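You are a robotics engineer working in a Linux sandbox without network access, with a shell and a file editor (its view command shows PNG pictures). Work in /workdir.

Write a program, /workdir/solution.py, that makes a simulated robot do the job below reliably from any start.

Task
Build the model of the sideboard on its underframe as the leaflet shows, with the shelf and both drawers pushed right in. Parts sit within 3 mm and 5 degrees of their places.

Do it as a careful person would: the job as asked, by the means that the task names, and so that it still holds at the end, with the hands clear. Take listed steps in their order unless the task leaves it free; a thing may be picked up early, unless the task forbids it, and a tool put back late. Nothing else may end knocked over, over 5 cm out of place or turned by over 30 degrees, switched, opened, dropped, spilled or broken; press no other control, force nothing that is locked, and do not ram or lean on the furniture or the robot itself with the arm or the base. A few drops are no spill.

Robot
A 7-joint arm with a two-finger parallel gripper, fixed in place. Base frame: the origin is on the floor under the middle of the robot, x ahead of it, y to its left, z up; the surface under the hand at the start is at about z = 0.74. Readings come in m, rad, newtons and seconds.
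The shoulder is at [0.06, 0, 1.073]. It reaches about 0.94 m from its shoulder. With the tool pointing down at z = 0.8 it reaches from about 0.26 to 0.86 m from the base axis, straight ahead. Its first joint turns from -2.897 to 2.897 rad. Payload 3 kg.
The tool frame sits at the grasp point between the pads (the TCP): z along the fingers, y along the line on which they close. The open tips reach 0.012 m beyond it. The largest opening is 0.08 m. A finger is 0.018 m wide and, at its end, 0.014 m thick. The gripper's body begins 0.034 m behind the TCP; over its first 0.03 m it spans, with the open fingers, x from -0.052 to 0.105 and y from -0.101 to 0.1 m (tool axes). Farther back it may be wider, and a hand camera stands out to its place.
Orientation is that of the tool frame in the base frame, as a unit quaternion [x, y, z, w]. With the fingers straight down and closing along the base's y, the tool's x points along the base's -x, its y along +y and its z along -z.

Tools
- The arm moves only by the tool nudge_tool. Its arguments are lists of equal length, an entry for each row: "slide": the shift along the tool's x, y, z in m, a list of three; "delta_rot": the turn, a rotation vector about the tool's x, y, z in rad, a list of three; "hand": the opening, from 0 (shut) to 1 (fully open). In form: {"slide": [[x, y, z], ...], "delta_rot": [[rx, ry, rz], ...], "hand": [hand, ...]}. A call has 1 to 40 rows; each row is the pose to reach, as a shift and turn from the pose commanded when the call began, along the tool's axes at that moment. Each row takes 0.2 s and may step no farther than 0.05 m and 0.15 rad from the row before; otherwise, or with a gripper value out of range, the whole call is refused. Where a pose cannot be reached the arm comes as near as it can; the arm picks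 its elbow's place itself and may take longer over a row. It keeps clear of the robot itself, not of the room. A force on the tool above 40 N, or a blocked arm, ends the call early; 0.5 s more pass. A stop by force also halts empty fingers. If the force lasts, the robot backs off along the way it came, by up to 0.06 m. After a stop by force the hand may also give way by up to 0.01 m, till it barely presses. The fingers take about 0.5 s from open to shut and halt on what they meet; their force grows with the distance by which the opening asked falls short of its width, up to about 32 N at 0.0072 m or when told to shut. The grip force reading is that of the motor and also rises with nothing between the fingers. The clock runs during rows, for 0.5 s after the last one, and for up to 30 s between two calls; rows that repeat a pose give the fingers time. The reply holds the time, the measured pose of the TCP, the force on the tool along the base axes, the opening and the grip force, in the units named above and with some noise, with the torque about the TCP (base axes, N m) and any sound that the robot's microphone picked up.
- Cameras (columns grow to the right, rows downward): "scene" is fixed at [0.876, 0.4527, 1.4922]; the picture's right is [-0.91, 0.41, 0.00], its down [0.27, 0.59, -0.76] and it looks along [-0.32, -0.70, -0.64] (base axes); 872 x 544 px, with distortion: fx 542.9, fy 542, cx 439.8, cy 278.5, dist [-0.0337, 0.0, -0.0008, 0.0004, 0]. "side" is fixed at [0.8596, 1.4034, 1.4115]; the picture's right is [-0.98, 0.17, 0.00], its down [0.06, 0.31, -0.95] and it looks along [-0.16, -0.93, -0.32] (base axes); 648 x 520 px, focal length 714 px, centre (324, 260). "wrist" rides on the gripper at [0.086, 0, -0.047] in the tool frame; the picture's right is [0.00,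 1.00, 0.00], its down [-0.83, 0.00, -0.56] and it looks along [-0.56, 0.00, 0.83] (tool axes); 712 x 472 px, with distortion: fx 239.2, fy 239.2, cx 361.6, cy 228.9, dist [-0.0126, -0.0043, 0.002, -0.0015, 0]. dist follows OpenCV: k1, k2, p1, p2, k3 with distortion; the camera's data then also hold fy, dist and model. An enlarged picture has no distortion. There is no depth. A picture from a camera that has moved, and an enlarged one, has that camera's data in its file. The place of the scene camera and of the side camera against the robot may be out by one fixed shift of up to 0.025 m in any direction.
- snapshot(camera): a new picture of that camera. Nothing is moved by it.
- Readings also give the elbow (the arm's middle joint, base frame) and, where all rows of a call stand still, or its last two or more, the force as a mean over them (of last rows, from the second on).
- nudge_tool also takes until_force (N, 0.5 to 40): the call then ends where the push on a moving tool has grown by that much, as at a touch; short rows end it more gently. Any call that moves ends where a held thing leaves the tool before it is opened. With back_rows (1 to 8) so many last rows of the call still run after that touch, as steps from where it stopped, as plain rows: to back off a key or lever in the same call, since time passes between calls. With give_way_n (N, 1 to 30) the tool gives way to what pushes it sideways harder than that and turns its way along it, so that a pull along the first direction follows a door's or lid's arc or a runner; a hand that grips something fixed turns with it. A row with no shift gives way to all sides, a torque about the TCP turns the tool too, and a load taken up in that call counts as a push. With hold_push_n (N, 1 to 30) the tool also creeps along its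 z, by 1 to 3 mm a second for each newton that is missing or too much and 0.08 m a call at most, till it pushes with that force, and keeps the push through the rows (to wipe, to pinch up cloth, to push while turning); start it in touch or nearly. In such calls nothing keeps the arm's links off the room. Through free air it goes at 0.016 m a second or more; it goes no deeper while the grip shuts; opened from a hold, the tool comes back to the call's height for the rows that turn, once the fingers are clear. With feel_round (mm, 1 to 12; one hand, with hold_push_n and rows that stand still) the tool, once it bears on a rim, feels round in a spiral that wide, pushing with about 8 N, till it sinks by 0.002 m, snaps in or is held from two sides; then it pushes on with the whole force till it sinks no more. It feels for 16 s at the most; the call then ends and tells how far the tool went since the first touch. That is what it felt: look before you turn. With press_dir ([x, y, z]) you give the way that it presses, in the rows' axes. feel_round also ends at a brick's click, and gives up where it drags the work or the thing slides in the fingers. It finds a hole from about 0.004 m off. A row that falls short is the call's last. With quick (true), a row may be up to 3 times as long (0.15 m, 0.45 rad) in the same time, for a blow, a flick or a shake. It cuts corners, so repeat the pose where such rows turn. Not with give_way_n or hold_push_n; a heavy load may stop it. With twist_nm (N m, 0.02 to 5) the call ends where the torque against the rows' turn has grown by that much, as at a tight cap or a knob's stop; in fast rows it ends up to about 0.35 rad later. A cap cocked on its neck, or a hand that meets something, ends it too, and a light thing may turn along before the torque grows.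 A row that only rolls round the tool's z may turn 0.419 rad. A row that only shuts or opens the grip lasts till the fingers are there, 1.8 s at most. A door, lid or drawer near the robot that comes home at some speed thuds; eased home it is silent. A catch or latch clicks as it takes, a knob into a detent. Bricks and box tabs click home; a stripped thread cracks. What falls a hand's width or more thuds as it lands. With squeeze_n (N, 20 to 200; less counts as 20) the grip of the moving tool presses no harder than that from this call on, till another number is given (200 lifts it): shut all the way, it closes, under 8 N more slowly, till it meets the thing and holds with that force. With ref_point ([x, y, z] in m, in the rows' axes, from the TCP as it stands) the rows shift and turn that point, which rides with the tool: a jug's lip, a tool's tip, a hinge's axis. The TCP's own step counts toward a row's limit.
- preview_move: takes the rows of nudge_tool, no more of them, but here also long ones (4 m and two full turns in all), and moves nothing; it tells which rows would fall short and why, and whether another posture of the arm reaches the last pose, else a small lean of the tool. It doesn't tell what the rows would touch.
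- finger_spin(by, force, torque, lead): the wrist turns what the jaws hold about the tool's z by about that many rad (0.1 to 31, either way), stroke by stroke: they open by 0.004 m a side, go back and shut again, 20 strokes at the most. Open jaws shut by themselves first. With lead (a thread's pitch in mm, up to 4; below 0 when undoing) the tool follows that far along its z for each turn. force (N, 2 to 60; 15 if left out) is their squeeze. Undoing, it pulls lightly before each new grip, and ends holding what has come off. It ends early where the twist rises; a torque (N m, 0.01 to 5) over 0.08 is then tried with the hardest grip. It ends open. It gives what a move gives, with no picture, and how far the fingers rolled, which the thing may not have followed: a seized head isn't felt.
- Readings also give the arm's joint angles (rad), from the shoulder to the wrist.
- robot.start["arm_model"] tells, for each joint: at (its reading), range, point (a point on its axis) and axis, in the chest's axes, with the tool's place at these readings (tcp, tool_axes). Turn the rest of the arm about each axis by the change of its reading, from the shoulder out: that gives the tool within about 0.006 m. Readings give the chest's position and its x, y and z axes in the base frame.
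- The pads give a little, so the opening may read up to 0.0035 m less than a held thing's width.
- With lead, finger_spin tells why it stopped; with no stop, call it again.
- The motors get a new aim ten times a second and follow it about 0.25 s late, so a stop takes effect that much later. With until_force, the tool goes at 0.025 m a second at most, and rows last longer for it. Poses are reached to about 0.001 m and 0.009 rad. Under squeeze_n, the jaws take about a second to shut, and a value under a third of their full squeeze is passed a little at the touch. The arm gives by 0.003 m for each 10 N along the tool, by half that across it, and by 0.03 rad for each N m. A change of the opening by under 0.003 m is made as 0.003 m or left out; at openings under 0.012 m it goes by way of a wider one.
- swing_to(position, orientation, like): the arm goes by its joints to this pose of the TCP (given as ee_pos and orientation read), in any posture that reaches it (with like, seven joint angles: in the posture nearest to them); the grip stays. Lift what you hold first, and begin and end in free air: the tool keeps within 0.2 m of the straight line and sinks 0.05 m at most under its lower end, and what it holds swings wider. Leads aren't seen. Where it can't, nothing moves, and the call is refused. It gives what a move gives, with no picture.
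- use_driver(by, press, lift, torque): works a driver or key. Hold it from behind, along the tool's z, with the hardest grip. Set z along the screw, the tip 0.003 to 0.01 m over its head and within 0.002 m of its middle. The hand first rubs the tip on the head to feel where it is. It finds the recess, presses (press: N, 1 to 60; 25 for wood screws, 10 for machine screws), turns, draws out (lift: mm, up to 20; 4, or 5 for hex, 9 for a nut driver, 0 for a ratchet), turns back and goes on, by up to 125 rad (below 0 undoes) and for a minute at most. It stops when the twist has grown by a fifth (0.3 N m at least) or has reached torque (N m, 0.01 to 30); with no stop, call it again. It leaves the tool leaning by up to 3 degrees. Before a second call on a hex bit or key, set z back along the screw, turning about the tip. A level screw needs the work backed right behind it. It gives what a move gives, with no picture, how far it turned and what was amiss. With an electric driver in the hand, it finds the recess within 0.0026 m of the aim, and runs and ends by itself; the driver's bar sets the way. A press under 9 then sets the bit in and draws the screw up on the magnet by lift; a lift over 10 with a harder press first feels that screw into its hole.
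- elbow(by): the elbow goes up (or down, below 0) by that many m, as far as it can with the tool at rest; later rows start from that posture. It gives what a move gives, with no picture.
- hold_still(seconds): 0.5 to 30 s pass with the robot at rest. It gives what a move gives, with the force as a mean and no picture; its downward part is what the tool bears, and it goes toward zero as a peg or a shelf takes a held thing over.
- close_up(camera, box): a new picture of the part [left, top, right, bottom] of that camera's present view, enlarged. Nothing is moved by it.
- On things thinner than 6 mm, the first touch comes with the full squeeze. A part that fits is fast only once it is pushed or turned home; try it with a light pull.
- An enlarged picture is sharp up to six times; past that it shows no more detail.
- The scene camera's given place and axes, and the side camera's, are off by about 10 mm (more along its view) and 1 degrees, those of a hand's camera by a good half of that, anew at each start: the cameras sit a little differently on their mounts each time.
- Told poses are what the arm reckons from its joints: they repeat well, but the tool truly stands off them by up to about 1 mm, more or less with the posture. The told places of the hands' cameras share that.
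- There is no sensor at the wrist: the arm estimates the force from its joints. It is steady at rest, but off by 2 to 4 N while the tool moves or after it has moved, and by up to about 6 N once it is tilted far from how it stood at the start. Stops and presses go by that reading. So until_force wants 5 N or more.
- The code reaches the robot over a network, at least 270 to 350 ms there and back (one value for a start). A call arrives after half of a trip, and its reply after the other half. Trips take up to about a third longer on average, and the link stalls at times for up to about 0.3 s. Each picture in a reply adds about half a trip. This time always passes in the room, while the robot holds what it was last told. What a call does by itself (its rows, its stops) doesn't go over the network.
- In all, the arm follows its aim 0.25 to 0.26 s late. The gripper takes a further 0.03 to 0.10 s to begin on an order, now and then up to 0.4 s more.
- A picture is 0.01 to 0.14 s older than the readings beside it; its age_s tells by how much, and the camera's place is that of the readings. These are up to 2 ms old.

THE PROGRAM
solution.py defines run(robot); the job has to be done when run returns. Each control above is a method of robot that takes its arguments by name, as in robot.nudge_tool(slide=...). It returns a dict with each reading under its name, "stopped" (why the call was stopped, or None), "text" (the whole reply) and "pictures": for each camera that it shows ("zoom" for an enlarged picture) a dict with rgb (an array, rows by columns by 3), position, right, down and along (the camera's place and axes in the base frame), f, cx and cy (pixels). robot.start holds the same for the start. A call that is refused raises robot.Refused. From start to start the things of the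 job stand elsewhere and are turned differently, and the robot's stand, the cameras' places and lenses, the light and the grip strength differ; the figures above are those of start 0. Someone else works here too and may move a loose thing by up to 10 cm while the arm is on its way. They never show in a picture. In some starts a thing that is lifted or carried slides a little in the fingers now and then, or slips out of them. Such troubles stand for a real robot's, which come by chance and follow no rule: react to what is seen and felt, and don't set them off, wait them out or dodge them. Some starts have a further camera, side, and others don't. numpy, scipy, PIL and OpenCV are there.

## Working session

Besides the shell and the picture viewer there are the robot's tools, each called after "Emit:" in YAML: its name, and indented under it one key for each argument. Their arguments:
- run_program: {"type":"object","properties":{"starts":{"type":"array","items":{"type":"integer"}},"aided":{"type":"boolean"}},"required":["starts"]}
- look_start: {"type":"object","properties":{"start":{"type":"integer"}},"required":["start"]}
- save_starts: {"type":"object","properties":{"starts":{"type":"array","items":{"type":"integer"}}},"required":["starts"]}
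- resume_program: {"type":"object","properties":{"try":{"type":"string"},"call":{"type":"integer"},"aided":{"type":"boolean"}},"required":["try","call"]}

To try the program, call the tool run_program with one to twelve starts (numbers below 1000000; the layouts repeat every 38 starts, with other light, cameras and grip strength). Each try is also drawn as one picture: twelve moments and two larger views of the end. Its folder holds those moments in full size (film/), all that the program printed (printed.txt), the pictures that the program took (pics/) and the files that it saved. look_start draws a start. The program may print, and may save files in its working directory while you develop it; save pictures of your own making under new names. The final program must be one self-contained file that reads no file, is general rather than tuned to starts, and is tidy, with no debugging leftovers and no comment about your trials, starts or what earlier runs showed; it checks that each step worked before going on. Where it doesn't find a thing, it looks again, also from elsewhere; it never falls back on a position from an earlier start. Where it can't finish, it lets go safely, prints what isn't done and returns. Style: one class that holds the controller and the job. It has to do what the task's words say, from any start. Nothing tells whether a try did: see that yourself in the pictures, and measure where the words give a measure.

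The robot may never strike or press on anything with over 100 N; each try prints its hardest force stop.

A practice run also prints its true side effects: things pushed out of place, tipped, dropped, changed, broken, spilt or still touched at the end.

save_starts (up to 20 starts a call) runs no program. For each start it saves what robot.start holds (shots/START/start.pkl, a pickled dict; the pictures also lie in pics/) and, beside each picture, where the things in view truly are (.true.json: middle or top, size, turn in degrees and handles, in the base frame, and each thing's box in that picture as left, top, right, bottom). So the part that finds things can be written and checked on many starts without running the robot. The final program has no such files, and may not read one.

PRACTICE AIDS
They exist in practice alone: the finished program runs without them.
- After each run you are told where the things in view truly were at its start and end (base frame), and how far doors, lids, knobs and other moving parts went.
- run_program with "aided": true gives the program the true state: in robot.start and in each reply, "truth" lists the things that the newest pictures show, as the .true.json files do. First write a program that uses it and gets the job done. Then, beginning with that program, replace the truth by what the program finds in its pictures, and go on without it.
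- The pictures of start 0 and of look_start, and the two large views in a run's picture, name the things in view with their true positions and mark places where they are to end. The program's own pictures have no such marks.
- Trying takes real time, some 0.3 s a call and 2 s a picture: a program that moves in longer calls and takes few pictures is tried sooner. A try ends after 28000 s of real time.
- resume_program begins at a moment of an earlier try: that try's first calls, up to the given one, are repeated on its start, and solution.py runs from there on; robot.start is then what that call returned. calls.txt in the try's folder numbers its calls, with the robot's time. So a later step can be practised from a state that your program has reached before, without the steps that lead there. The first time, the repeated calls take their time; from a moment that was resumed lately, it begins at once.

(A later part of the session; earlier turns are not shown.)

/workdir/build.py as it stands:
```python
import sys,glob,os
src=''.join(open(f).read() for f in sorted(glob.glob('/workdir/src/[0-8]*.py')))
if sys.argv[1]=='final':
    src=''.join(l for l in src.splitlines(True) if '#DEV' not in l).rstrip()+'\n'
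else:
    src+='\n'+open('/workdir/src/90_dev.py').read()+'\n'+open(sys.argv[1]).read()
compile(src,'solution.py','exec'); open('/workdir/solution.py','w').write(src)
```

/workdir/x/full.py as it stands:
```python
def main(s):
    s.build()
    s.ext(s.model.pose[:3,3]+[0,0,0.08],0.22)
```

View /tmp/m.png

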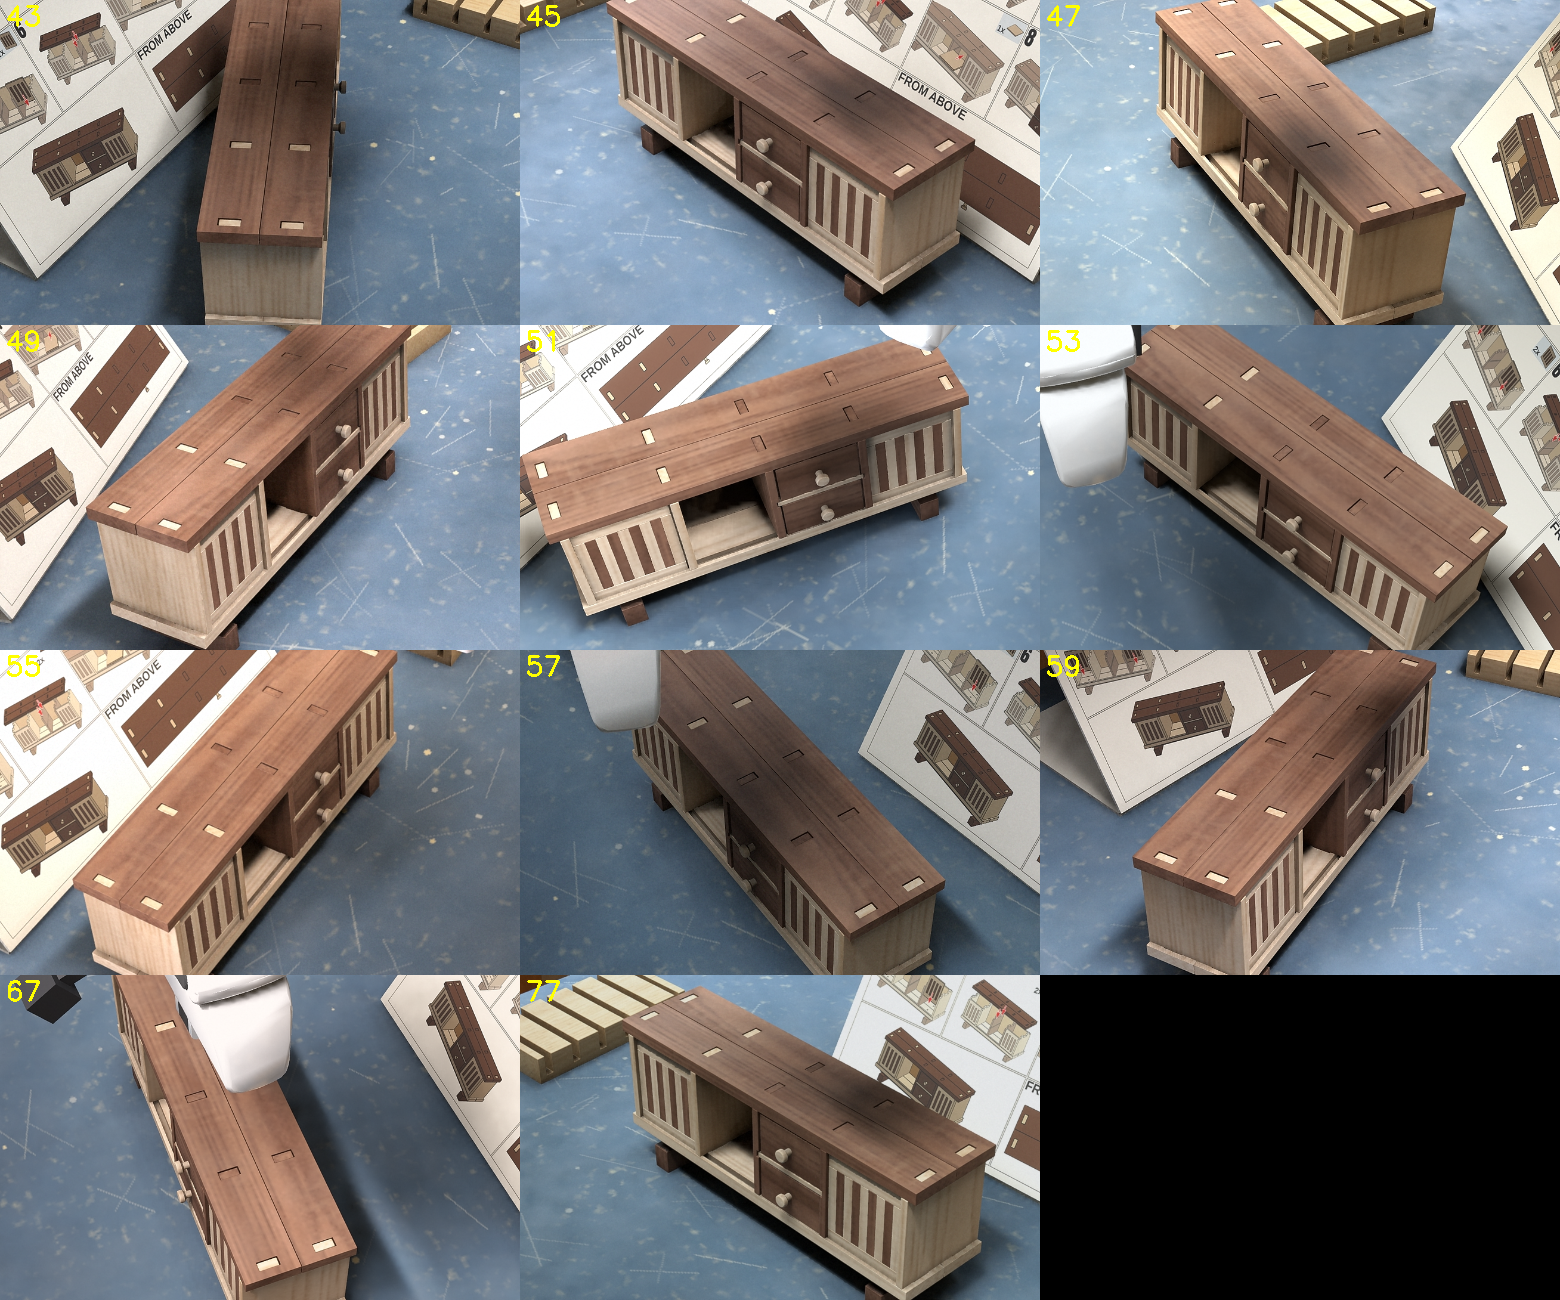

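```bash
cd /workdir && cat > x/truth_end.py <<'E'
def main(s):
    seen = {}
    for cam in ('scene', 'wrist'):
        for t in s.robot.snapshot(camera=cam).get('truth', []):
            seen[json_key(t)] = t
    for t in seen.values():
        if any(k in t['name'] for k in ('drawer', 'shelf', 'underframe', 'narrow', 'top board')): print(t)
def json_key(t): return t['name'] + str(t.get('middle') or t.get('top'))
E
python3 build.py x/truth_end.py; tail -3 runs/037_start43/calls.txt; grep "^CK" runs/037_start43/log.txt | tail -2; cat truth.py | head -30; cat /tmp/simall.txt
```

```text
494 977.8 s swing_to
495 980.8 s nudge_tool
496 981.1 s close_up
CK 442 done 17 real 1847
CK 489 done 18 real 2044
import json,glob,numpy as np
def truth(s):
    th={}
    for f in glob.glob(f'shots/{s%38}/pics/*.true.json'):
        for t in json.load(open(f))['things']: th[(t['name'],tuple(t['centre']))]=t
    return list(th.values())
```

```bash
cd /workdir && sed -i "s/str(t.get('middle') or t.get('top'))/str(t.get('centre'))/" x/truth_end.py && python3 build.py x/truth_end.py
```

```text
(no output)
```

Emit:
resume_program:
  try: "037_start43"
  call: 489
  aided: true

```text
start 43: the program ran to its end; ended at 967 s after 2 calls; force stops 0; side effects: none; picture: runs/038_start43/film.png
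truly, at the start (base frame, m): model underframe middle [0.62, -0.054, 0.762], turned 117.0 degrees; bottom board middle [0.418, 0.166, 0.746], turned -91.0 degrees; top board middle [0.349, 0.156, 0.746], turned -90.0 degrees; bottom board middle [0.414, -0.295, 0.746], turned 87.0 degrees; top board middle [0.328, -0.212, 0.746], turned -85.0 degrees; upright middle [0.558, 0.365, 0.801], turned 173.0 degrees; upright middle [0.593, 0.36, 0.801], turned 173.0 degrees; grooved upright middle [0.489, 0.374, 0.801], turned 173.0 degrees; grooved upright middle [0.524, 0.369, 0.801], turned 173.0 degrees; upright middle [0.628, 0.356, 0.801], turned 173.0 degrees; wide back panel middle [0.546, -0.433, 0.795], turned -87.0 degrees; narrow back panel middle [0.581, -0.431, 0.795], turned -87.0 degrees; narrow back panel middle [0.616, -0.429, 0.795], turned -87.0 degrees; wide back panel middle [0.651, -0.427, 0.795], turned -87.0 degrees; striped model door middle [0.476, -0.437, 0.795], turned -87.0 degrees; striped model door middle [0.511, -0.435, 0.795], turned -87.0 degrees
truly, at the end (base frame, m): model underframe middle [0.622, -0.054, 0.762], turned 118.0 degrees; bottom board middle [0.642, -0.044, 0.781], turned 118.0 degrees; top board middle [0.643, -0.043, 0.878], turned 118.0 degrees; bottom board middle [0.603, -0.064, 0.781], turned -62.0 degrees; top board middle [0.603, -0.064, 0.878], turned -62.0 degrees; upright middle [0.586, 0.015, 0.83], turned 118.0 degrees; upright middle [0.547, 0.09, 0.83], turned 118.0 degrees; grooved upright middle [0.623, -0.054, 0.83], turned -62.0 degrees; grooved upright middle [0.659, -0.123, 0.83], turned 118.0 degrees; upright middle [0.699, -0.198, 0.83], turned 118.0 degrees; wide back panel middle [0.601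, 0.07, 0.828], turned -62.0 degrees; narrow back panel middle [0.638, -0.002, 0.828], turned -62.0 degrees; narrow back panel middle [0.676, -0.07, 0.828], turned -62.0 degrees; wide back panel middle [0.713, -0.143, 0.828], turned -62.0 degrees; striped model door middle [0.532, 0.034, 0.828], turned -63.0 degrees; striped model door middle [0.644, -0.179, 0.828], turned -62.0 degrees
{'name': 'model underframe', 'centre': [0.622, -0.054, 0.762], 'size': [0.3, 0.084, 0.044], 'yaw': 118.0, 'tilt': 0, 'foot_top_z': [0.74, 0.784]}
{'name': 'top board', 'centre': [0.643, -0.043, 0.878], 'size': [0.348, 0.045, 0.011], 'yaw': 118.0, 'tilt': 0, 'foot_top_z': [0.873, 0.884]}
{'name': 'top board', 'centre': [0.603, -0.064, 0.878], 'size': [0.348, 0.045, 0.011], 'yaw': -62.0, 'tilt': 0, 'foot_top_z': [0.873, 0.884]}
{'name': 'narrow back panel', 'centre': [0.638, -0.002, 0.828], 'size': [0.07, 0.005, 0.094], 'yaw': -62.0, 'tilt': 0, 'foot_top_z': [0.781, 0.875]}
{'name': 'narrow back panel', 'centre': [0.676, -0.07, 0.828], 'size': [0.07, 0.005, 0.094], 'yaw': -62.0, 'tilt': 1, 'foot_top_z': [0.781, 0.875]}
```

```bash
cd /workdir && tail -32 runs/037_start43/log.txt | grep -v "plan cost\|kept" | cut -c1-200 | head -5; n=$(grep -n "WAY" runs/037_start43/log.txt | tail -1 | cut -d: -f1); sed -n "$((n-22)),$((n))p" runs/037_start43/log.txt | grep -v "plan cost\|kept" | cut -c1-200; grep -n "drawer" src/25_kit.py
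```

```text
 492 t970 send n10  err [-0.03 -0.25 -0.30 | -0.6 1.4 2.9] F[1.39, 0.94, -0.14] q-1.1,0.4,0.9,2.1,-0.4,0.9,-0.5 w0.0  
 493 look f239 off [-0.23 0.16 -0.31 | 1.7 0.3 -0.4]
     locate underframe sup 0.83 n1737 d [0.43 0.29 0.45 | 0.3 5.1 3.2]
     measure bottom board sup 0.98 n26 d [0.00 -0.53 -0.33 | 1.3 0.7 -1.1] doubt [1.   0.62 0.88 9.81 9.24 7.79]
     measure bottom board sup 0.76 n618 d [0.13 0.39 -0.35 | 7.0 2.0 -1.8] doubt [0.18 0.13 0.28 6.05 2.84 1.15]
 476 t944 send n1  err [-0.18 -0.15 0.04 | 3.8 4.6 -0.8] F[-0.44, 2.4, -1.14] q-1.1,0.4,0.9,2.3,-0.5,0.5,-0.4 w79.9  
 477 t946 send n4  err [0.25 -0.28 -0.60 | 2.3 2.1 -1.0] F[0.1, 1.7, 0.0] q-1.3,0.3,1.0,2.4,-0.4,0.5,-0.5 w79.9  
 478 t948 send n6  err [0.10 -0.32 0.19 | -4.3 2.6 -2.0] F[0.4, 3.4, -1.3] q-1.3,0.4,0.9,2.5,-0.3,0.3,-0.6 w0.0  
 479 look f239 off [-0.39 0.15 -0.12 | 0.9 0.1 -1.5]
     locate underframe sup 0.81 n1019 d [0.08 -0.30 0.11 | -3.7 -2.1 -0.7]
 480 t950 send n2  err [0.30 -0.09 -0.28 | -0.7 0.3 -1.3] F[0.3, 1.2, 0.2] q-1.3,0.4,0.9,2.5,-0.3,0.3,-0.6 w0.0  
 481 t952 send n10 {'until_force': 12} err [0.05 0.22 -0.26 | -0.9 0.0 1.1] F[1.4, 1.6, -0.8] q-1.2,0.4,0.8,2.4,-0.4,0.3,-0.6 w0.0  
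 482 look f239 off [0.06 -0.04 0.08 | 1.2 0.4 0.7]
     shove sup 0.83 [0.08 -0.43 -0.35 | -2.4 -0.3 -0.4]
 483 t954 send n4 {'until_force': 12} err [0.02 0.42 -0.25 | -0.9 0.0 1.1] F[0.7, 1.2, 0.6] q-1.2,0.4,0.8,2.4,-0.4,0.3,-0.5 w0.0  
 484 look f239 off [-0.14 0.14 0.13 | 1.2 0.6 0.7]
     shove sup 0.80 [-0.29 -0.10 -0.28 | 0.0 -0.3 -0.3]
 485 t957 send n4 {'until_force': 12} err [0.25 -0.50 -0.16 | -0.9 0.0 1.1] F[0.8, 1.6, 0.7] q-1.1,0.4,0.8,2.4,-0.4,0.3,-0.5 w0.0  
 486 t958 send n3  err [-0.24 0.40 -0.37 | -2.8 -0.5 0.8] F[0.0, 2.6, -0.2] q-1.2,0.4,0.8,2.4,-0.4,0.3,-0.5 w0.0  
 487 t960 send n3  err [-0.19 0.28 -0.19 | -2.8 -0.5 0.8] F[1.5, 1.5, -0.8] q-1.2,0.4,0.9,2.5,-0.3,0.3,-0.6 w0.0  
 488 t962 send n9  err [-0.02 -0.42 -0.19 | 1.3 3.4 -5.1] F[2.24, 2.38, 0.86] q-1.0,0.4,0.9,2.1,-0.4,0.8,-0.4 w0.0  
 489 look f339 off [0.18 -0.09 0.19 | 0.5 -0.5 0.5]
     locate underframe sup 0.86 n1316 d [0.40 -0.09 -0.53 | 1.3 -1.1 -0.6]
     likeliest 0.0:0.84/434/7154 1.7:0.92/296/6960
     measure drawer sup 0.84 n66 d [0.32 1.52 -0.52 | 18.8 -0.8 -0.9] doubt [0.2  0.14 0.33 3.49 5.95 3.89]
     WAY 0.84 [0.40 3.28 -0.46 | 18.8 -0.8 -0.9]
31:    "drawer": make_shape([box(69.8, 80, (0, 38.7))], [box(61.8, (-35, 36), (3, 38.7))], [(KNOB, 5.3)]),
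37:LEVELS = {"underframe": (36,), "bottom board": (11,), "top board": (11,), "drawer": (38.7,), "upright rack": (30, 104.5, 115),
45:PARTS = PLATES | {"bottom board", "top board", "drawer"}
64:def drawer_grips(*leans):
65:    """Across a drawer at its front, the hand leaning back from the model."""
73:    if kind == "drawer":
94:        return (drawer_grips(28) if kind == "drawer" else board_grips(9))[0].pose
```

```bash
cd /workdir && sleep 200; cat /tmp/simall.txt | cut -c1-420; python3 build.py x/full.py
```

```text
33 rows 2262 swivels 53 t 102 [wide panel, top board, drawer]  14:bar@T>take=.148 14:mast@T>take=.086 14:bar@take=.165 14:mast@take=.101 14:mast@T>set_down=.113 15:lim q4@T>sight=.030 16:lim q4@T>sight=.036 COSTS 14T>take=71 15T>sight=28 R 0.45
0 rows 2440 swivels 35 t 97 [upright, upright, drawer, drawer]  13:bar@T>take=.170 15:bar@T>sight=.160 17:lim q4@T>sight=.048 COSTS  R 0.49
7 rows 2167 swivels 50 t 96 [drawer]  15:bar@T>sight=.163 16:lim q4@T>sight=.038 17:room@T>take=.007 17:lim q4@T>set_down=.041 17:lim q5@T>sight=.032 COSTS 17T>sight=33 17T>view_model=61 R 0.49
28 rows 2220 swivels 25 t 75 [drawer, drawer]  16:reach@T>view_model=-.015 17:bar@T>sight=.150 COSTS 16T>sight=27 17T>sight=27 R 0.50
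34 rows 2148 swivels 33 t 66 [drawer, drawer]   COSTS  R 0.51
29 rows 2188 swivels 39 t 90 [drawer, drawer]  7:lim q4@T>sight=.023 8:lim q4@T>sight=.020 16:bar@T>view_model=.170 17:room@T>take=.007 17:bar@T>sight=.146 17:bar@slide_in=.150 17:bar@gets_to=.169 17:bar@T>push_home=.163 COSTS 16T>sight=40 17T>sight=39 R 0.47
1 rows 2243 swivels 30 t 79 [drawer, drawer]  15:reach@T>view_model=-.033 COSTS  R 0.49
10 rows 2190 swivels 32 t 96 [drawer, drawer]  13:bar@T>take=.159 13:bar@take=.169 16:lim q5@T>sight=.031 COSTS 13T>take=33 16T>sight=52 R 0.49
3 rows 2221 swivels 44 t 84 [drawer, drawer]  15:room@T>level_shelf=.004 COSTS  R 0.51
36 rows 2133 swivels 32 t 83 [drawer]  16:reach@T>sight=-.007 COSTS 16T>sight=50 R 0.51
```

Emit:
resume_program:
  try: "037_start71"
  call: 333

```text
start 71: the program ran to its end; ended at 1120 s after 240 calls; force stops 0; side effects: none; picture: runs/039_start71/film.png
truly, at the start (base frame, m): model underframe middle [0.479, -0.161, 0.762], turned -95.0 degrees; bottom board middle [0.373, 0.054, 0.746], turned -87.0 degrees; top board middle [0.282, 0.073, 0.746], turned -88.0 degrees; bottom board middle [0.365, -0.329, 0.746], turned 89.0 degrees; top board middle [0.28, -0.327, 0.746], turned -85.0 degrees; upright middle [0.599, 0.215, 0.801], turned 169.0 degrees; upright middle [0.634, 0.208, 0.801], turned 169.0 degrees; grooved upright middle [0.531, 0.228, 0.801], turned 169.0 degrees; grooved upright middle [0.565, 0.221, 0.801], turned 169.0 degrees; upright middle [0.668, 0.201, 0.801], turned 169.0 degrees; wide back panel middle [0.56, -0.549, 0.795], turned -98.0 degrees; narrow back panel middle [0.595, -0.554, 0.795], turned -98.0 degrees; narrow back panel middle [0.63, -0.558, 0.795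], turned -98.0 degrees; wide back panel middle [0.665, -0.563, 0.795], turned -98.0 degrees; striped model door middle [0.491, -0.54, 0.795], turned -98.0 degrees; striped model door middle [0.526, -0.544, 0.795], turned -98.0 degrees
truly, at the end (base frame, m): model underframe middle [0.478, -0.163, 0.762], turned -95.0 degrees; bottom board middle [0.5, -0.164, 0.781], turned 85.0 degrees; top board middle [0.455, -0.16, 0.878], turned 85.0 degrees; bottom board middle [0.455, -0.16, 0.781], turned -95.0 degrees; top board middle [0.5, -0.165, 0.878], turned -95.0 degrees; upright middle [0.485, -0.085, 0.83], turned 85.0 degrees; upright middle [0.493, 0.0, 0.83], turned 85.0 degrees; grooved upright middle [0.478, -0.162, 0.83], turned -96.0 degrees; grooved upright middle [0.471, -0.24, 0.83], turned 85.0 degrees; upright middle [0.462, -0.325, 0.83], turned 85.0 degrees; wide back panel middle [0.528, -0.047, 0.828], turned -96.0 degrees; narrow back panel middle [0.52, -0.127, 0.828], turned -96.0 degrees; narrow back panel middle [0.513, -0.205, 0.828], turned -95.0 degrees; wide back panel middle [0.505, -0.286, 0.828], turned -95.0 degrees; striped model door middle [0.451, -0.039, 0.828], turned -96.0 degrees; striped model door middle [0.428, -0.279, 0.828], turned -95.0 degrees
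The sideboard is built.
```

```bash
cd /workdir; python3 dr.py 037 43,45,47,49,51,53,55,57,59,67 200 | head -70; python3 dr.py 039 71 200
```

```text
== 43
10: M SLIP ck234 s.81 M off0.5
== 45
== 47
== 49
0: M SLIP ck27 s.90 M off0.1
1: M SLIP ck63 s.95 M off0.3
6: M n0.07 SLIP ck185 s.83 n0.08 M off0.7
== 51
== 53
0: M SLIP ck26 s.87 M f47 off0.9
5: M SLIP ck138 s.87 M n0.08 M off0.3
== 55
== 57
== 59
14: M SLIP ck421 s.90 M off2.1
== 67
== 71
```

Emit:
run_program:
  starts: [44,46,50,52,54,56,58,60,61,62,63,69]

```text
start 44: the program ran to its end; ended at 1661 s after 767 calls; force stops 0; side effects: none; picture: runs/040_start44/film.png
truly, at the start (base frame, m): model underframe middle [0.435, -0.483, 0.762], turned 66.0 degrees; bottom board middle [0.456, -0.207, 0.746], turned -140.0 degrees; top board middle [0.367, -0.16, 0.746], turned -138.0 degrees; bottom board middle [0.144, -0.518, 0.746], turned 45.0 degrees; top board middle [0.108, -0.44, 0.746], turned -129.0 degrees; upright middle [0.733, -0.238, 0.801], turned 122.0 degrees; upright middle [0.751, -0.268, 0.801], turned 122.0 degrees; grooved upright middle [0.696, -0.179, 0.801], turned 122.0 degrees; grooved upright middle [0.714, -0.209, 0.801], turned 122.0 degrees; upright middle [0.77, -0.298, 0.801], turned 122.0 degrees; wide back panel middle [0.129, -0.77, 0.795], turned -151.0 degrees; narrow back panel middle [0.146, -0.801, 0.795], turned -151.0 degrees; narrow back panel middle [0.163, -0.832, 0.795], turned -151.0 degrees; wide back panel middle [0.18, -0.862, 0.795], turned -151.0 degrees; striped model door middle [0.095, -0.709, 0.795], turned -151.0 degrees; striped model door middle [0.112, -0.74, 0.795], turned -151.0 degrees
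truly, at the end (base frame, m): model underframe middle [0.437, -0.484, 0.762], turned 66.0 degrees; bottom board middle [0.457, -0.493, 0.781], turned 66.0 degrees; top board middle [0.458, -0.493, 0.878], turned 66.0 degrees; bottom board middle [0.416, -0.475, 0.781], turned -114.0 degrees; top board middle [0.417, -0.475, 0.878], turned -114.0 degrees; upright middle [0.469, -0.413, 0.83], turned 66.0 degrees; upright middle [0.503, -0.335, 0.83], turned 66.0 degrees; grooved upright middle [0.437, -0.484, 0.83], turned -114.0 degrees; grooved upright middle [0.405, -0.555, 0.83], turned 66.0 degrees; upright middle [0.37, -0.633, 0.83], turned 66.0 degrees; wide back panel middle [0.521, -0.39, 0.828], turned 66.0 degrees; narrow back panel middle [0.488, -0.464, 0.828], turned -114.0 degrees; narrow back panel middle [0.457, -0.535, 0.828], turned -114.0 degrees; wide back panel middle [0.423, -0.609, 0.828], turned -114.0 degrees; striped model door middle [0.451, -0.358, 0.828], turned 66.0 degrees; striped model door middle [0.352, -0.578, 0.828], turned -114.0 degrees
The sideboard is built.

start 46: the program ran to its end; ended at 1361 s after 694 calls; force stops 1, the hardest at 40 N; side effects: none; picture: runs/040_start46/film.png
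truly, at the start (base frame, m): model underframe middle [0.597, 0.032, 0.762], turned -79.0 degrees; bottom board middle [0.41, 0.175, 0.746], turned -92.0 degrees; top board middle [0.319, 0.208, 0.746], turned -93.0 degrees; bottom board middle [0.419, -0.244, 0.746], turned 94.0 degrees; top board middle [0.323, -0.181, 0.746], turned -89.0 degrees; upright middle [0.565, 0.408, 0.801], turned 178.0 degrees; upright middle [0.6, 0.407, 0.801], turned 178.0 degrees; grooved upright middle [0.495, 0.41, 0.801], turned 178.0 degrees; grooved upright middle [0.53, 0.409, 0.801], turned 178.0 degrees; upright middle [0.635, 0.406, 0.801], turned 178.0 degrees; wide back panel middle [0.562, -0.366, 0.795], turned -85.0 degrees; narrow back panel middle [0.597, -0.363, 0.795], turned -85.0 degrees; narrow back panel middle [0.632, -0.361, 0.795], turned -85.0 degrees; wide back panel middle [0.667, -0.358, 0.795], turned -85.0 degrees; striped model door middle [0.492, -0.372, 0.795], turned -85.0 degrees; striped model door middle [0.527, -0.369, 0.795], turned -85.0 degrees
truly, at the end (base frame, m): model underframe middle [0.598, 0.031, 0.762], turned -79.0 degrees; bottom board middle [0.62, 0.036, 0.781], turned 101.0 degrees; top board middle [0.577, 0.027, 0.878], turned 101.0 degrees; bottom board middle [0.576, 0.027, 0.781], turned -79.0 degrees; top board middle [0.621, 0.036, 0.878], turned -79.0 degrees; upright middle [0.583, 0.108, 0.83], turned 101.0 degrees; upright middle [0.567, 0.191, 0.83], turned 101.0 degrees; grooved upright middle [0.599, 0.032, 0.83], turned -79.0 degrees; grooved upright middle [0.613, -0.046, 0.83], turned 101.0 degrees; upright middle [0.629, -0.129, 0.83], turned 101.0 degrees; wide back panel middle [0.614, 0.157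, 0.828], turned 101.0 degrees; narrow back panel middle [0.629, 0.077, 0.828], turned -79.0 degrees; narrow back panel middle [0.644, 0.0, 0.828], turned -79.0 degrees; wide back panel middle [0.659, -0.08, 0.828], turned -79.0 degrees; striped model door middle [0.537, 0.142, 0.828], turned 101.0 degrees; striped model door middle [0.583, -0.094, 0.828], turned -79.0 degrees
The sideboard is built.

start 50: the program ran to its end; ended at 1387 s after 730 calls; force stops 0; side effects: none; picture: runs/040_start50/film.png
truly, at the start (base frame, m): model underframe middle [0.455, -0.412, 0.762], turned -126.0 degrees; bottom board middle [0.529, -0.109, 0.746], turned -137.0 degrees; top board middle [0.452, -0.018, 0.745], turned 39.0 degrees; bottom board middle [0.259, -0.357, 0.746], turned 51.0 degrees; top board middle [0.111, -0.357, 0.745], turned 51.0 degrees; upright middle [0.738, -0.105, 0.801], turned 147.0 degrees; upright middle [0.768, -0.124, 0.801], turned 147.0 degrees; grooved upright middle [0.679, -0.067, 0.801], turned 147.0 degrees; grooved upright middle [0.709, -0.086, 0.801], turned 147.0 degrees; upright middle [0.797, -0.143, 0.801], turned 147.0 degrees; wide back panel middle [0.165, -0.629, 0.795], turned -148.0 degrees; narrow back panel middle [0.184, -0.658, 0.795], turned -148.0 degrees; narrow back panel middle [0.202, -0.688, 0.795], turned -148.0 degrees; wide back panel middle [0.221, -0.718, 0.795], turned -148.0 degrees; striped model door middle [0.128, -0.569, 0.795], turned -148.0 degrees; striped model door middle [0.147, -0.599, 0.795], turned -148.0 degrees
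truly, at the end (base frame, m): model underframe middle [0.495, -0.443, 0.762], turned -128.0 degrees; bottom board middle [0.477, -0.429, 0.781], turned -128.0 degrees; top board middle [0.477, -0.429, 0.878], turned -128.0 degrees; bottom board middle [0.513, -0.457, 0.781], turned 52.0 degrees; top board middle [0.513, -0.457, 0.878], turned 52.0 degrees; upright middle [0.543, -0.381, 0.83], turned 52.0 degrees; upright middle [0.595, -0.314, 0.83], turned 52.0 degrees; grooved upright middle [0.495, -0.443, 0.83], turned -128.0 degrees; grooved upright middle [0.447, -0.505, 0.83], turned 52.0 degrees; upright middle [0.395, -0.571, 0.83], turned 52.0 degrees; wide back panel middle [0.599, -0.372, 0.828], turned 52.0 degrees; narrow back panel middle [0.549, -0.436, 0.828], turned -128.0 degrees; narrow back panel middle [0.502, -0.497, 0.828], turned -128.0 degrees; wide back panel middle [0.451, -0.561, 0.828], turned -128.0 degrees; striped model door middle [0.538, -0.324, 0.828], turned 52.0 degrees; striped model door middle [0.39, -0.514, 0.828], turned -128.0 degrees
The sideboard is built.

start 52: the program ran to its end; ended at 1053 s after 521 calls; force stops 0; side effects: none; picture: runs/040_start52/film.png
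truly, at the start (base frame, m): model underframe middle [0.438, 0.424, 0.762], turned -42.0 degrees; bottom board middle [0.231, 0.431, 0.746], turned -51.0 degrees; top board middle [0.146, 0.4, 0.746], turned -47.0 degrees; bottom board middle [0.516, 0.17, 0.746], turned 136.0 degrees; top board middle [0.438, 0.102, 0.746], turned -37.0 degrees; upright middle [0.206, 0.717, 0.801], turned -135.0 degrees; upright middle [0.231, 0.742, 0.801], turned -135.0 degrees; grooved upright middle [0.157, 0.667, 0.801], turned -135.0 degrees; grooved upright middle [0.181, 0.692, 0.801], turned -135.0 degrees; upright middle [0.255, 0.766, 0.801], turned -135.0 degrees; wide back panel middle [0.754, 0.139, 0.795], turned -51.0 degrees; narrow back panel middle [0.781, 0.161, 0.795], turned -51.0 degrees; narrow back panel middle [0.809, 0.183, 0.795], turned -51.0 degrees; wide back panel middle [0.836, 0.205, 0.795], turned -51.0 degrees; striped model door middle [0.699, 0.096, 0.795], turned -51.0 degrees; striped model door middle [0.726, 0.118, 0.795], turned -51.0 degrees
truly, at the end (base frame, m): model underframe middle [0.438, 0.424, 0.762], turned -42.0 degrees; bottom board middle [0.453, 0.441, 0.781], turned 138.0 degrees; top board middle [0.424, 0.408, 0.878], turned -42.0 degrees; bottom board middle [0.423, 0.408, 0.781], turned -42.0 degrees; top board middle [0.454, 0.442, 0.878], turned -42.0 degrees; upright middle [0.38, 0.476, 0.83], turned 138.0 degrees; upright middle [0.317, 0.533, 0.83], turned 138.0 degrees; grooved upright middle [0.438, 0.425, 0.83], turned -42.0 degrees; grooved upright middle [0.497, 0.373, 0.83], turned 139.0 degrees; upright middle [0.56, 0.316, 0.83], turned 138.0 degrees; wide back panel middle [0.374, 0.533, 0.828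], turned 138.0 degrees; narrow back panel middle [0.435, 0.479, 0.828], turned 138.0 degrees; narrow back panel middle [0.494, 0.428, 0.828], turned -42.0 degrees; wide back panel middle [0.554, 0.374, 0.828], turned 138.0 degrees; striped model door middle [0.322, 0.476, 0.828], turned 138.0 degrees; striped model door middle [0.502, 0.315, 0.828], turned -42.0 degrees
The sideboard is built.

start 54: the program ran to its end; ended at 957 s after 475 calls; force stops 0; side effects: none; picture: runs/040_start54/film.png
truly, at the start (base frame, m): model underframe middle [0.459, -0.375, 0.762], turned 46.0 degrees; bottom board middle [0.512, -0.094, 0.745], turned -131.0 degrees; top board middle [0.391, -0.054, 0.746], turned -135.0 degrees; bottom board middle [0.239, -0.381, 0.746], turned 34.0 degrees; top board middle [0.131, -0.347, 0.746], turned -135.0 degrees; upright middle [0.74, -0.1, 0.801], turned 129.0 degrees; upright middle [0.762, -0.127, 0.801], turned 129.0 degrees; grooved upright middle [0.696, -0.045, 0.801], turned 129.0 degrees; grooved upright middle [0.718, -0.072, 0.801], turned 129.0 degrees; upright middle [0.784, -0.154, 0.801], turned 129.0 degrees; wide back panel middle [0.234, -0.642, 0.795], turned -140.0 degrees; narrow back panel middle [0.256, -0.668, 0.795], turned -140.0 degrees; narrow back panel middle [0.279, -0.695, 0.795], turned -140.0 degrees; wide back panel middle [0.302, -0.722, 0.795], turned -140.0 degrees; striped model door middle [0.189, -0.588, 0.795], turned -140.0 degrees; striped model door middle [0.211, -0.615, 0.795], turned -140.0 degrees
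truly, at the end (base frame, m): model underframe middle [0.459, -0.376, 0.762], turned 46.0 degrees; bottom board middle [0.442, -0.361, 0.781], turned -134.0 degrees; top board middle [0.475, -0.392, 0.878], turned -134.0 degrees; bottom board middle [0.475, -0.392, 0.781], turned 46.0 degrees; top board middle [0.442, -0.361, 0.878], turned 46.0 degrees; upright middle [0.512, -0.32, 0.83], turned 47.0 degrees; upright middle [0.571, -0.258, 0.83], turned 46.0 degrees; grooved upright middle [0.459, -0.376, 0.83], turned -134.0 degrees; grooved upright middle [0.404, -0.433, 0.83], turned 46.0 degrees; upright middle [0.346, -0.494, 0.83], turned 46.0 degrees; wide back panel middle [0.569, -0.316, 0.828], turned 46.0 degrees; narrow back panel middle [0.513, -0.375, 0.828], turned 46.0 degrees; narrow back panel middle [0.46, -0.432, 0.828], turned -134.0 degrees; wide back panel middle [0.403, -0.49, 0.828], turned -134.0 degrees; striped model door middle [0.513, -0.263, 0.828], turned 46.0 degrees; striped model door middle [0.347, -0.437, 0.828], turned -133.0 degrees
The sideboard is built.

start 56: the program ran to its end; ended at 1066 s after 532 calls; force stops 0; side effects: none; picture: runs/040_start56/film.png
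truly, at the start (base frame, m): model underframe middle [0.591, -0.021, 0.762], turned -83.0 degrees; bottom board middle [0.437, 0.25, 0.746], turned -94.0 degrees; top board middle [0.323, 0.206, 0.746], turned -89.0 degrees; bottom board middle [0.403, -0.122, 0.746], turned 90.0 degrees; top board middle [0.332, -0.183, 0.746], turned -89.0 degrees; upright middle [0.667, 0.395, 0.801], turned 176.0 degrees; upright middle [0.702, 0.393, 0.801], turned 176.0 degrees; grooved upright middle [0.598, 0.399, 0.801], turned 176.0 degrees; grooved upright middle [0.632, 0.397, 0.801], turned 176.0 degrees; upright middle [0.737, 0.39, 0.801], turned 176.0 degrees; wide back panel middle [0.657, -0.399, 0.795], turned -92.0 degrees; narrow back panel middle [0.692, -0.401, 0.795], turned -92.0 degrees; narrow back panel middle [0.727, -0.402, 0.795], turned -92.0 degrees; wide back panel middle [0.762, -0.404, 0.795], turned -92.0 degrees; striped model door middle [0.587, -0.397, 0.795], turned -92.0 degrees; striped model door middle [0.622, -0.398, 0.795], turned -92.0 degrees
truly, at the end (base frame, m): model underframe middle [0.592, -0.022, 0.762], turned -83.0 degrees; bottom board middle [0.57, -0.024, 0.781], turned -83.0 degrees; top board middle [0.57, -0.024, 0.878], turned 97.0 degrees; bottom board middle [0.614, -0.019, 0.781], turned 97.0 degrees; top board middle [0.615, -0.019, 0.878], turned -83.0 degrees; upright middle [0.583, 0.056, 0.83], turned 97.0 degrees; upright middle [0.572, 0.14, 0.83], turned 97.0 degrees; grooved upright middle [0.592, -0.021, 0.83], turned -83.0 degrees; grooved upright middle [0.602, -0.099, 0.83], turned 97.0 degrees; upright middle [0.612, -0.183, 0.83], turned 97.0 degrees; wide back panel middle [0.616, 0.103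, 0.828], turned 97.0 degrees; narrow back panel middle [0.626, 0.022, 0.828], turned -83.0 degrees; narrow back panel middle [0.636, -0.055, 0.828], turned -83.0 degrees; wide back panel middle [0.645, -0.136, 0.828], turned 97.0 degrees; striped model door middle [0.539, 0.094, 0.828], turned 97.0 degrees; striped model door middle [0.568, -0.146, 0.828], turned -83.0 degrees
All parts are put in, but these seem out of place: bottom board.

start 58: the program ran to its end; ended at 1262 s after 631 calls; force stops 0; side effects: none; picture: runs/040_start58/film.png
truly, at the start (base frame, m): model underframe middle [0.435, 0.44, 0.762], turned -19.0 degrees; bottom board middle [0.194, 0.449, 0.746], turned -46.0 degrees; top board middle [0.123, 0.393, 0.746], turned -45.0 degrees; bottom board middle [0.48, 0.179, 0.746], turned 134.0 degrees; top board middle [0.412, 0.124, 0.746], turned -40.0 degrees; upright middle [0.129, 0.708, 0.801], turned -133.0 degrees; upright middle [0.153, 0.733, 0.801], turned -133.0 degrees; grooved upright middle [0.081, 0.657, 0.801], turned -133.0 degrees; grooved upright middle [0.105, 0.682, 0.801], turned -133.0 degrees; upright middle [0.177, 0.759, 0.801], turned -133.0 degrees; wide back panel middle [0.754, 0.175, 0.795], turned -50.0 degrees; narrow back panel middle [0.781, 0.198, 0.795], turned -50.0 degrees; narrow back panel middle [0.807, 0.221, 0.795], turned -50.0 degrees; wide back panel middle [0.834, 0.244, 0.795], turned -50.0 degrees; striped model door middle [0.701, 0.13, 0.795], turned -50.0 degrees; striped model door middle [0.728, 0.153, 0.795], turned -50.0 degrees
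truly, at the end (base frame, m): model underframe middle [0.436, 0.442, 0.762], turned -19.0 degrees; bottom board middle [0.429, 0.42, 0.781], turned -19.0 degrees; top board middle [0.429, 0.421, 0.878], turned 161.0 degrees; bottom board middle [0.443, 0.463, 0.781], turned 161.0 degrees; top board middle [0.444, 0.464, 0.878], turned -19.0 degrees; upright middle [0.362, 0.467, 0.83], turned 161.0 degrees; upright middle [0.282, 0.494, 0.83], turned 161.0 degrees; grooved upright middle [0.436, 0.442, 0.83], turned -19.0 degrees; grooved upright middle [0.51, 0.417, 0.83], turned 161.0 degrees; upright middle [0.591, 0.39, 0.83], turned 161.0 degrees; wide back panel middle [0.334, 0.517, 0.828], turned -19.0 degrees; narrow back panel middle [0.411, 0.491, 0.828], turned -19.0 degrees; narrow back panel middle [0.486, 0.467, 0.828], turned -19.0 degrees; wide back panel middle [0.562, 0.44, 0.828], turned 161.0 degrees; striped model door middle [0.309, 0.444, 0.828], turned -19.0 degrees; striped model door middle [0.538, 0.366, 0.828], turned -19.0 degrees
The sideboard is built.

start 60: the program ran to its end; ended at 1232 s after 629 calls; force stops 0; side effects: none; picture: runs/040_start60/film.png
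truly, at the start (base frame, m): model underframe middle [0.599, -0.091, 0.762], turned -102.0 degrees; bottom board middle [0.427, 0.103, 0.746], turned -82.0 degrees; top board middle [0.335, 0.09, 0.746], turned -88.0 degrees; bottom board middle [0.438, -0.334, 0.746], turned 80.0 degrees; top board middle [0.323, -0.284, 0.746], turned -92.0 degrees; upright middle [0.664, 0.302, 0.801], turned 173.0 degrees; upright middle [0.699, 0.298, 0.801], turned 173.0 degrees; grooved upright middle [0.595, 0.311, 0.801], turned 173.0 degrees; grooved upright middle [0.63, 0.306, 0.801], turned 173.0 degrees; upright middle [0.734, 0.293, 0.801], turned 173.0 degrees; wide back panel middle [0.644, -0.489, 0.795], turned -92.0 degrees; narrow back panel middle [0.679, -0.49, 0.795], turned -92.0 degrees; narrow back panel middle [0.714, -0.491, 0.795], turned -92.0 degrees; wide back panel middle [0.749, -0.492, 0.795], turned -92.0 degrees; striped model door middle [0.574, -0.487, 0.795], turned -92.0 degrees; striped model door middle [0.609, -0.488, 0.795], turned -92.0 degrees
truly, at the end (base frame, m): model underframe middle [0.599, -0.091, 0.762], turned -103.0 degrees; bottom board middle [0.621, -0.097, 0.781], turned 77.0 degrees; top board middle [0.622, -0.097, 0.878], turned -103.0 degrees; bottom board middle [0.577, -0.087, 0.781], turned -103.0 degrees; top board middle [0.578, -0.087, 0.878], turned 77.0 degrees; upright middle [0.617, -0.016, 0.83], turned 77.0 degrees; upright middle [0.635, 0.067, 0.83], turned 77.0 degrees; grooved upright middle [0.599, -0.092, 0.83], turned -103.0 degrees; grooved upright middle [0.582, -0.168, 0.83], turned 78.0 degrees; upright middle [0.563, -0.251, 0.83], turned 77.0 degrees; wide back panel middle [0.664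, 0.017, 0.828], turned 77.0 degrees; narrow back panel middle [0.645, -0.062, 0.828], turned 77.0 degrees; narrow back panel middle [0.629, -0.138, 0.828], turned -103.0 degrees; wide back panel middle [0.61, -0.218, 0.828], turned -103.0 degrees; striped model door middle [0.588, 0.034, 0.828], turned 77.0 degrees; striped model door middle [0.535, -0.201, 0.828], turned -103.0 degrees
The sideboard is built.

start 61: the program ran to its end; ended at 1201 s after 578 calls; force stops 0; side effects: none; picture: runs/040_start61/film.png
truly, at the start (base frame, m): model underframe middle [0.46, 0.351, 0.762], turned -39.0 degrees; bottom board middle [0.234, 0.437, 0.746], turned -44.0 degrees; top board middle [0.179, 0.37, 0.745], turned -46.0 degrees; bottom board middle [0.489, 0.164, 0.746], turned 132.0 degrees; top board middle [0.448, 0.088, 0.746], turned -47.0 degrees; upright middle [0.21, 0.712, 0.801], turned -133.0 degrees; upright middle [0.234, 0.737, 0.801], turned -133.0 degrees; grooved upright middle [0.162, 0.66, 0.801], turned -133.0 degrees; grooved upright middle [0.186, 0.686, 0.801], turned -133.0 degrees; upright middle [0.258, 0.763, 0.801], turned -133.0 degrees; wide back panel middle [0.802, 0.173, 0.795], turned -50.0 degrees; narrow back panel middle [0.829, 0.196, 0.795], turned -50.0 degrees; narrow back panel middle [0.855, 0.219, 0.795], turned -50.0 degrees; wide back panel middle [0.882, 0.241, 0.795], turned -50.0 degrees; striped model door middle [0.749, 0.128, 0.795], turned -50.0 degrees; striped model door middle [0.775, 0.151, 0.795], turned -50.0 degrees
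truly, at the end (base frame, m): model underframe middle [0.464, 0.354, 0.762], turned -39.0 degrees; bottom board middle [0.45, 0.337, 0.781], turned -39.0 degrees; top board middle [0.478, 0.372, 0.878], turned 141.0 degrees; bottom board middle [0.478, 0.371, 0.781], turned 141.0 degrees; top board middle [0.45, 0.337, 0.878], turned -39.0 degrees; upright middle [0.403, 0.403, 0.83], turned 141.0 degrees; upright middle [0.337, 0.457, 0.83], turned 141.0 degrees; grooved upright middle [0.464, 0.354, 0.83], turned -39.0 degrees; grooved upright middle [0.525, 0.305, 0.83], turned 141.0 degrees; upright middle [0.591, 0.251, 0.83], turned 141.0 degrees; wide back panel middle [0.395, 0.459, 0.828], turned 141.0 degrees; narrow back panel middle [0.458, 0.408, 0.828], turned -39.0 degrees; narrow back panel middle [0.518, 0.36, 0.828], turned -39.0 degrees; wide back panel middle [0.582, 0.308, 0.828], turned -39.0 degrees; striped model door middle [0.346, 0.4, 0.828], turned 141.0 degrees; striped model door middle [0.533, 0.248, 0.828], turned -39.0 degrees
The sideboard is built.

start 62: the program ran to its end; ended at 1336 s after 677 calls; force stops 0; side effects: none; picture: runs/040_start62/film.png
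truly, at the start (base frame, m): model underframe middle [0.661, 0.099, 0.762], turned -90.0 degrees; bottom board middle [0.551, 0.286, 0.746], turned -89.0 degrees; top board middle [0.439, 0.349, 0.746], turned -84.0 degrees; bottom board middle [0.544, -0.1, 0.746], turned 87.0 degrees; top board middle [0.445, -0.105, 0.746], turned -83.0 degrees; upright middle [0.704, 0.463, 0.801], turned -172.0 degrees; upright middle [0.738, 0.468, 0.801], turned -172.0 degrees; grooved upright middle [0.634, 0.453, 0.801], turned -172.0 degrees; grooved upright middle [0.669, 0.458, 0.801], turned -172.0 degrees; upright middle [0.773, 0.472, 0.801], turned -172.0 degrees; wide back panel middle [0.724, -0.284, 0.795], turned -83.0 degrees; narrow back panel middle [0.759, -0.28, 0.795], turned -83.0 degrees; narrow back panel middle [0.794, -0.276, 0.795], turned -83.0 degrees; wide back panel middle [0.828, -0.272, 0.795], turned -83.0 degrees; striped model door middle [0.655, -0.292, 0.795], turned -83.0 degrees; striped model door middle [0.689, -0.288, 0.795], turned -83.0 degrees
truly, at the end (base frame, m): model underframe middle [0.69, 0.101, 0.762], turned -86.0 degrees; bottom board middle [0.667, 0.1, 0.781], turned -86.0 degrees; top board middle [0.667, 0.1, 0.878], turned -86.0 degrees; bottom board middle [0.712, 0.103, 0.781], turned 94.0 degrees; top board middle [0.712, 0.103, 0.878], turned 94.0 degrees; upright middle [0.685, 0.179, 0.83], turned -86.0 degrees; upright middle [0.679, 0.264, 0.83], turned -86.0 degrees; grooved upright middle [0.69, 0.102, 0.83], turned -86.0 degrees; grooved upright middle [0.695, 0.023, 0.83], turned 94.0 degrees; upright middle [0.7, -0.061, 0.83], turned 93.0 degrees; wide back panel middle [0.721, 0.224, 0.828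], turned 94.0 degrees; narrow back panel middle [0.726, 0.143, 0.828], turned 94.0 degrees; narrow back panel middle [0.731, 0.065, 0.828], turned 94.0 degrees; wide back panel middle [0.735, -0.016, 0.828], turned 94.0 degrees; striped model door middle [0.644, 0.219, 0.828], turned 94.0 degrees; striped model door middle [0.658, -0.021, 0.828], turned -86.0 degrees
The sideboard is built.

start 63: the program ran to its end; ended at 1284 s after 632 calls; force stops 0; side effects: none; picture: runs/040_start63/film.png
truly, at the start (base frame, m): model underframe middle [0.561, 0.338, 0.762], turned -71.0 degrees; bottom board middle [0.279, 0.385, 0.746], turned -42.0 degrees; top board middle [0.256, 0.285, 0.746], turned -40.0 degrees; bottom board middle [0.577, 0.091, 0.746], turned 134.0 degrees; top board middle [0.545, 0.031, 0.746], turned -45.0 degrees; upright middle [0.315, 0.669, 0.801], turned -136.0 degrees; upright middle [0.34, 0.693, 0.801], turned -136.0 degrees; grooved upright middle [0.264, 0.62, 0.801], turned -136.0 degrees; grooved upright middle [0.29, 0.645, 0.801], turned -136.0 degrees; upright middle [0.365, 0.718, 0.801], turned -136.0 degrees; wide back panel middle [0.823, 0.077, 0.795], turned -38.0 degrees; narrow back panel middle [0.844, 0.105, 0.795], turned -38.0 degrees; narrow back panel middle [0.865, 0.133, 0.795], turned -38.0 degrees; wide back panel middle [0.887, 0.161, 0.795], turned -38.0 degrees; striped model door middle [0.78, 0.022, 0.795], turned -38.0 degrees; striped model door middle [0.801, 0.05, 0.795], turned -38.0 degrees
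truly, at the end (base frame, m): model underframe middle [0.563, 0.337, 0.762], turned -71.0 degrees; bottom board middle [0.585, 0.345, 0.781], turned 109.0 degrees; top board middle [0.585, 0.345, 0.878], turned -71.0 degrees; bottom board middle [0.542, 0.33, 0.781], turned -71.0 degrees; top board middle [0.543, 0.33, 0.878], turned 109.0 degrees; upright middle [0.538, 0.411, 0.83], turned 109.0 degrees; upright middle [0.51, 0.491, 0.83], turned 109.0 degrees; grooved upright middle [0.564, 0.338, 0.83], turned -71.0 degrees; grooved upright middle [0.59, 0.263, 0.83], turned 109.0 degrees; upright middle [0.618, 0.183, 0.83], turned 109.0 degrees; wide back panel middle [0.561, 0.463, 0.828], turned 109.0 degrees; narrow back panel middle [0.587, 0.387, 0.828], turned 109.0 degrees; narrow back panel middle [0.613, 0.314, 0.828], turned 109.0 degrees; wide back panel middle [0.64, 0.236, 0.828], turned 109.0 degrees; striped model door middle [0.487, 0.438, 0.828], turned 109.0 degrees; striped model door middle [0.567, 0.211, 0.828], turned 109.0 degrees
The sideboard is built.

start 69: the program ran to its end; ended at 1077 s after 507 calls; force stops 0; side effects: none; picture: runs/040_start69/film.png
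truly, at the start (base frame, m): model underframe middle [0.501, 0.483, 0.762], turned -24.0 degrees; bottom board middle [0.187, 0.534, 0.746], turned -43.0 degrees; top board middle [0.177, 0.447, 0.746], turned -45.0 degrees; bottom board middle [0.498, 0.223, 0.746], turned 133.0 degrees; top board middle [0.474, 0.129, 0.746], turned -49.0 degrees; upright middle [0.174, 0.764, 0.801], turned -139.0 degrees; upright middle [0.201, 0.788, 0.801], turned -139.0 degrees; grooved upright middle [0.122, 0.718, 0.801], turned -139.0 degrees; grooved upright middle [0.148, 0.741, 0.801], turned -139.0 degrees; upright middle [0.227, 0.811, 0.801], turned -139.0 degrees; wide back panel middle [0.752, 0.194, 0.795], turned -64.0 degrees; narrow back panel middle [0.783, 0.21, 0.795], turned -64.0 degrees; narrow back panel middle [0.814, 0.225, 0.795], turned -64.0 degrees; wide back panel middle [0.846, 0.241, 0.795], turned -64.0 degrees; striped model door middle [0.689, 0.163, 0.795], turned -64.0 degrees; striped model door middle [0.72, 0.179, 0.795], turned -64.0 degrees
truly, at the end (base frame, m): model underframe middle [0.503, 0.485, 0.762], turned -25.0 degrees; bottom board middle [0.494, 0.464, 0.781], turned -25.0 degrees; top board middle [0.494, 0.464, 0.878], turned 155.0 degrees; bottom board middle [0.512, 0.505, 0.781], turned 155.0 degrees; top board middle [0.513, 0.505, 0.878], turned -25.0 degrees; upright middle [0.432, 0.517, 0.83], turned 156.0 degrees; upright middle [0.355, 0.552, 0.83], turned -25.0 degrees; grooved upright middle [0.503, 0.485, 0.83], turned -25.0 degrees; grooved upright middle [0.574, 0.452, 0.83], turned 156.0 degrees; upright middle [0.651, 0.417, 0.83], turned -24.0 degrees; wide back panel middle [0.41, 0.57,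 0.828], turned -25.0 degrees; narrow back panel middle [0.483, 0.536, 0.828], turned -24.0 degrees; narrow back panel middle [0.555, 0.504, 0.828], turned -25.0 degrees; wide back panel middle [0.629, 0.47, 0.828], turned 155.0 degrees; striped model door middle [0.378, 0.499, 0.828], turned -25.0 degrees; striped model door middle [0.597, 0.399, 0.828], turned -25.0 degrees
The sideboard is built.
```

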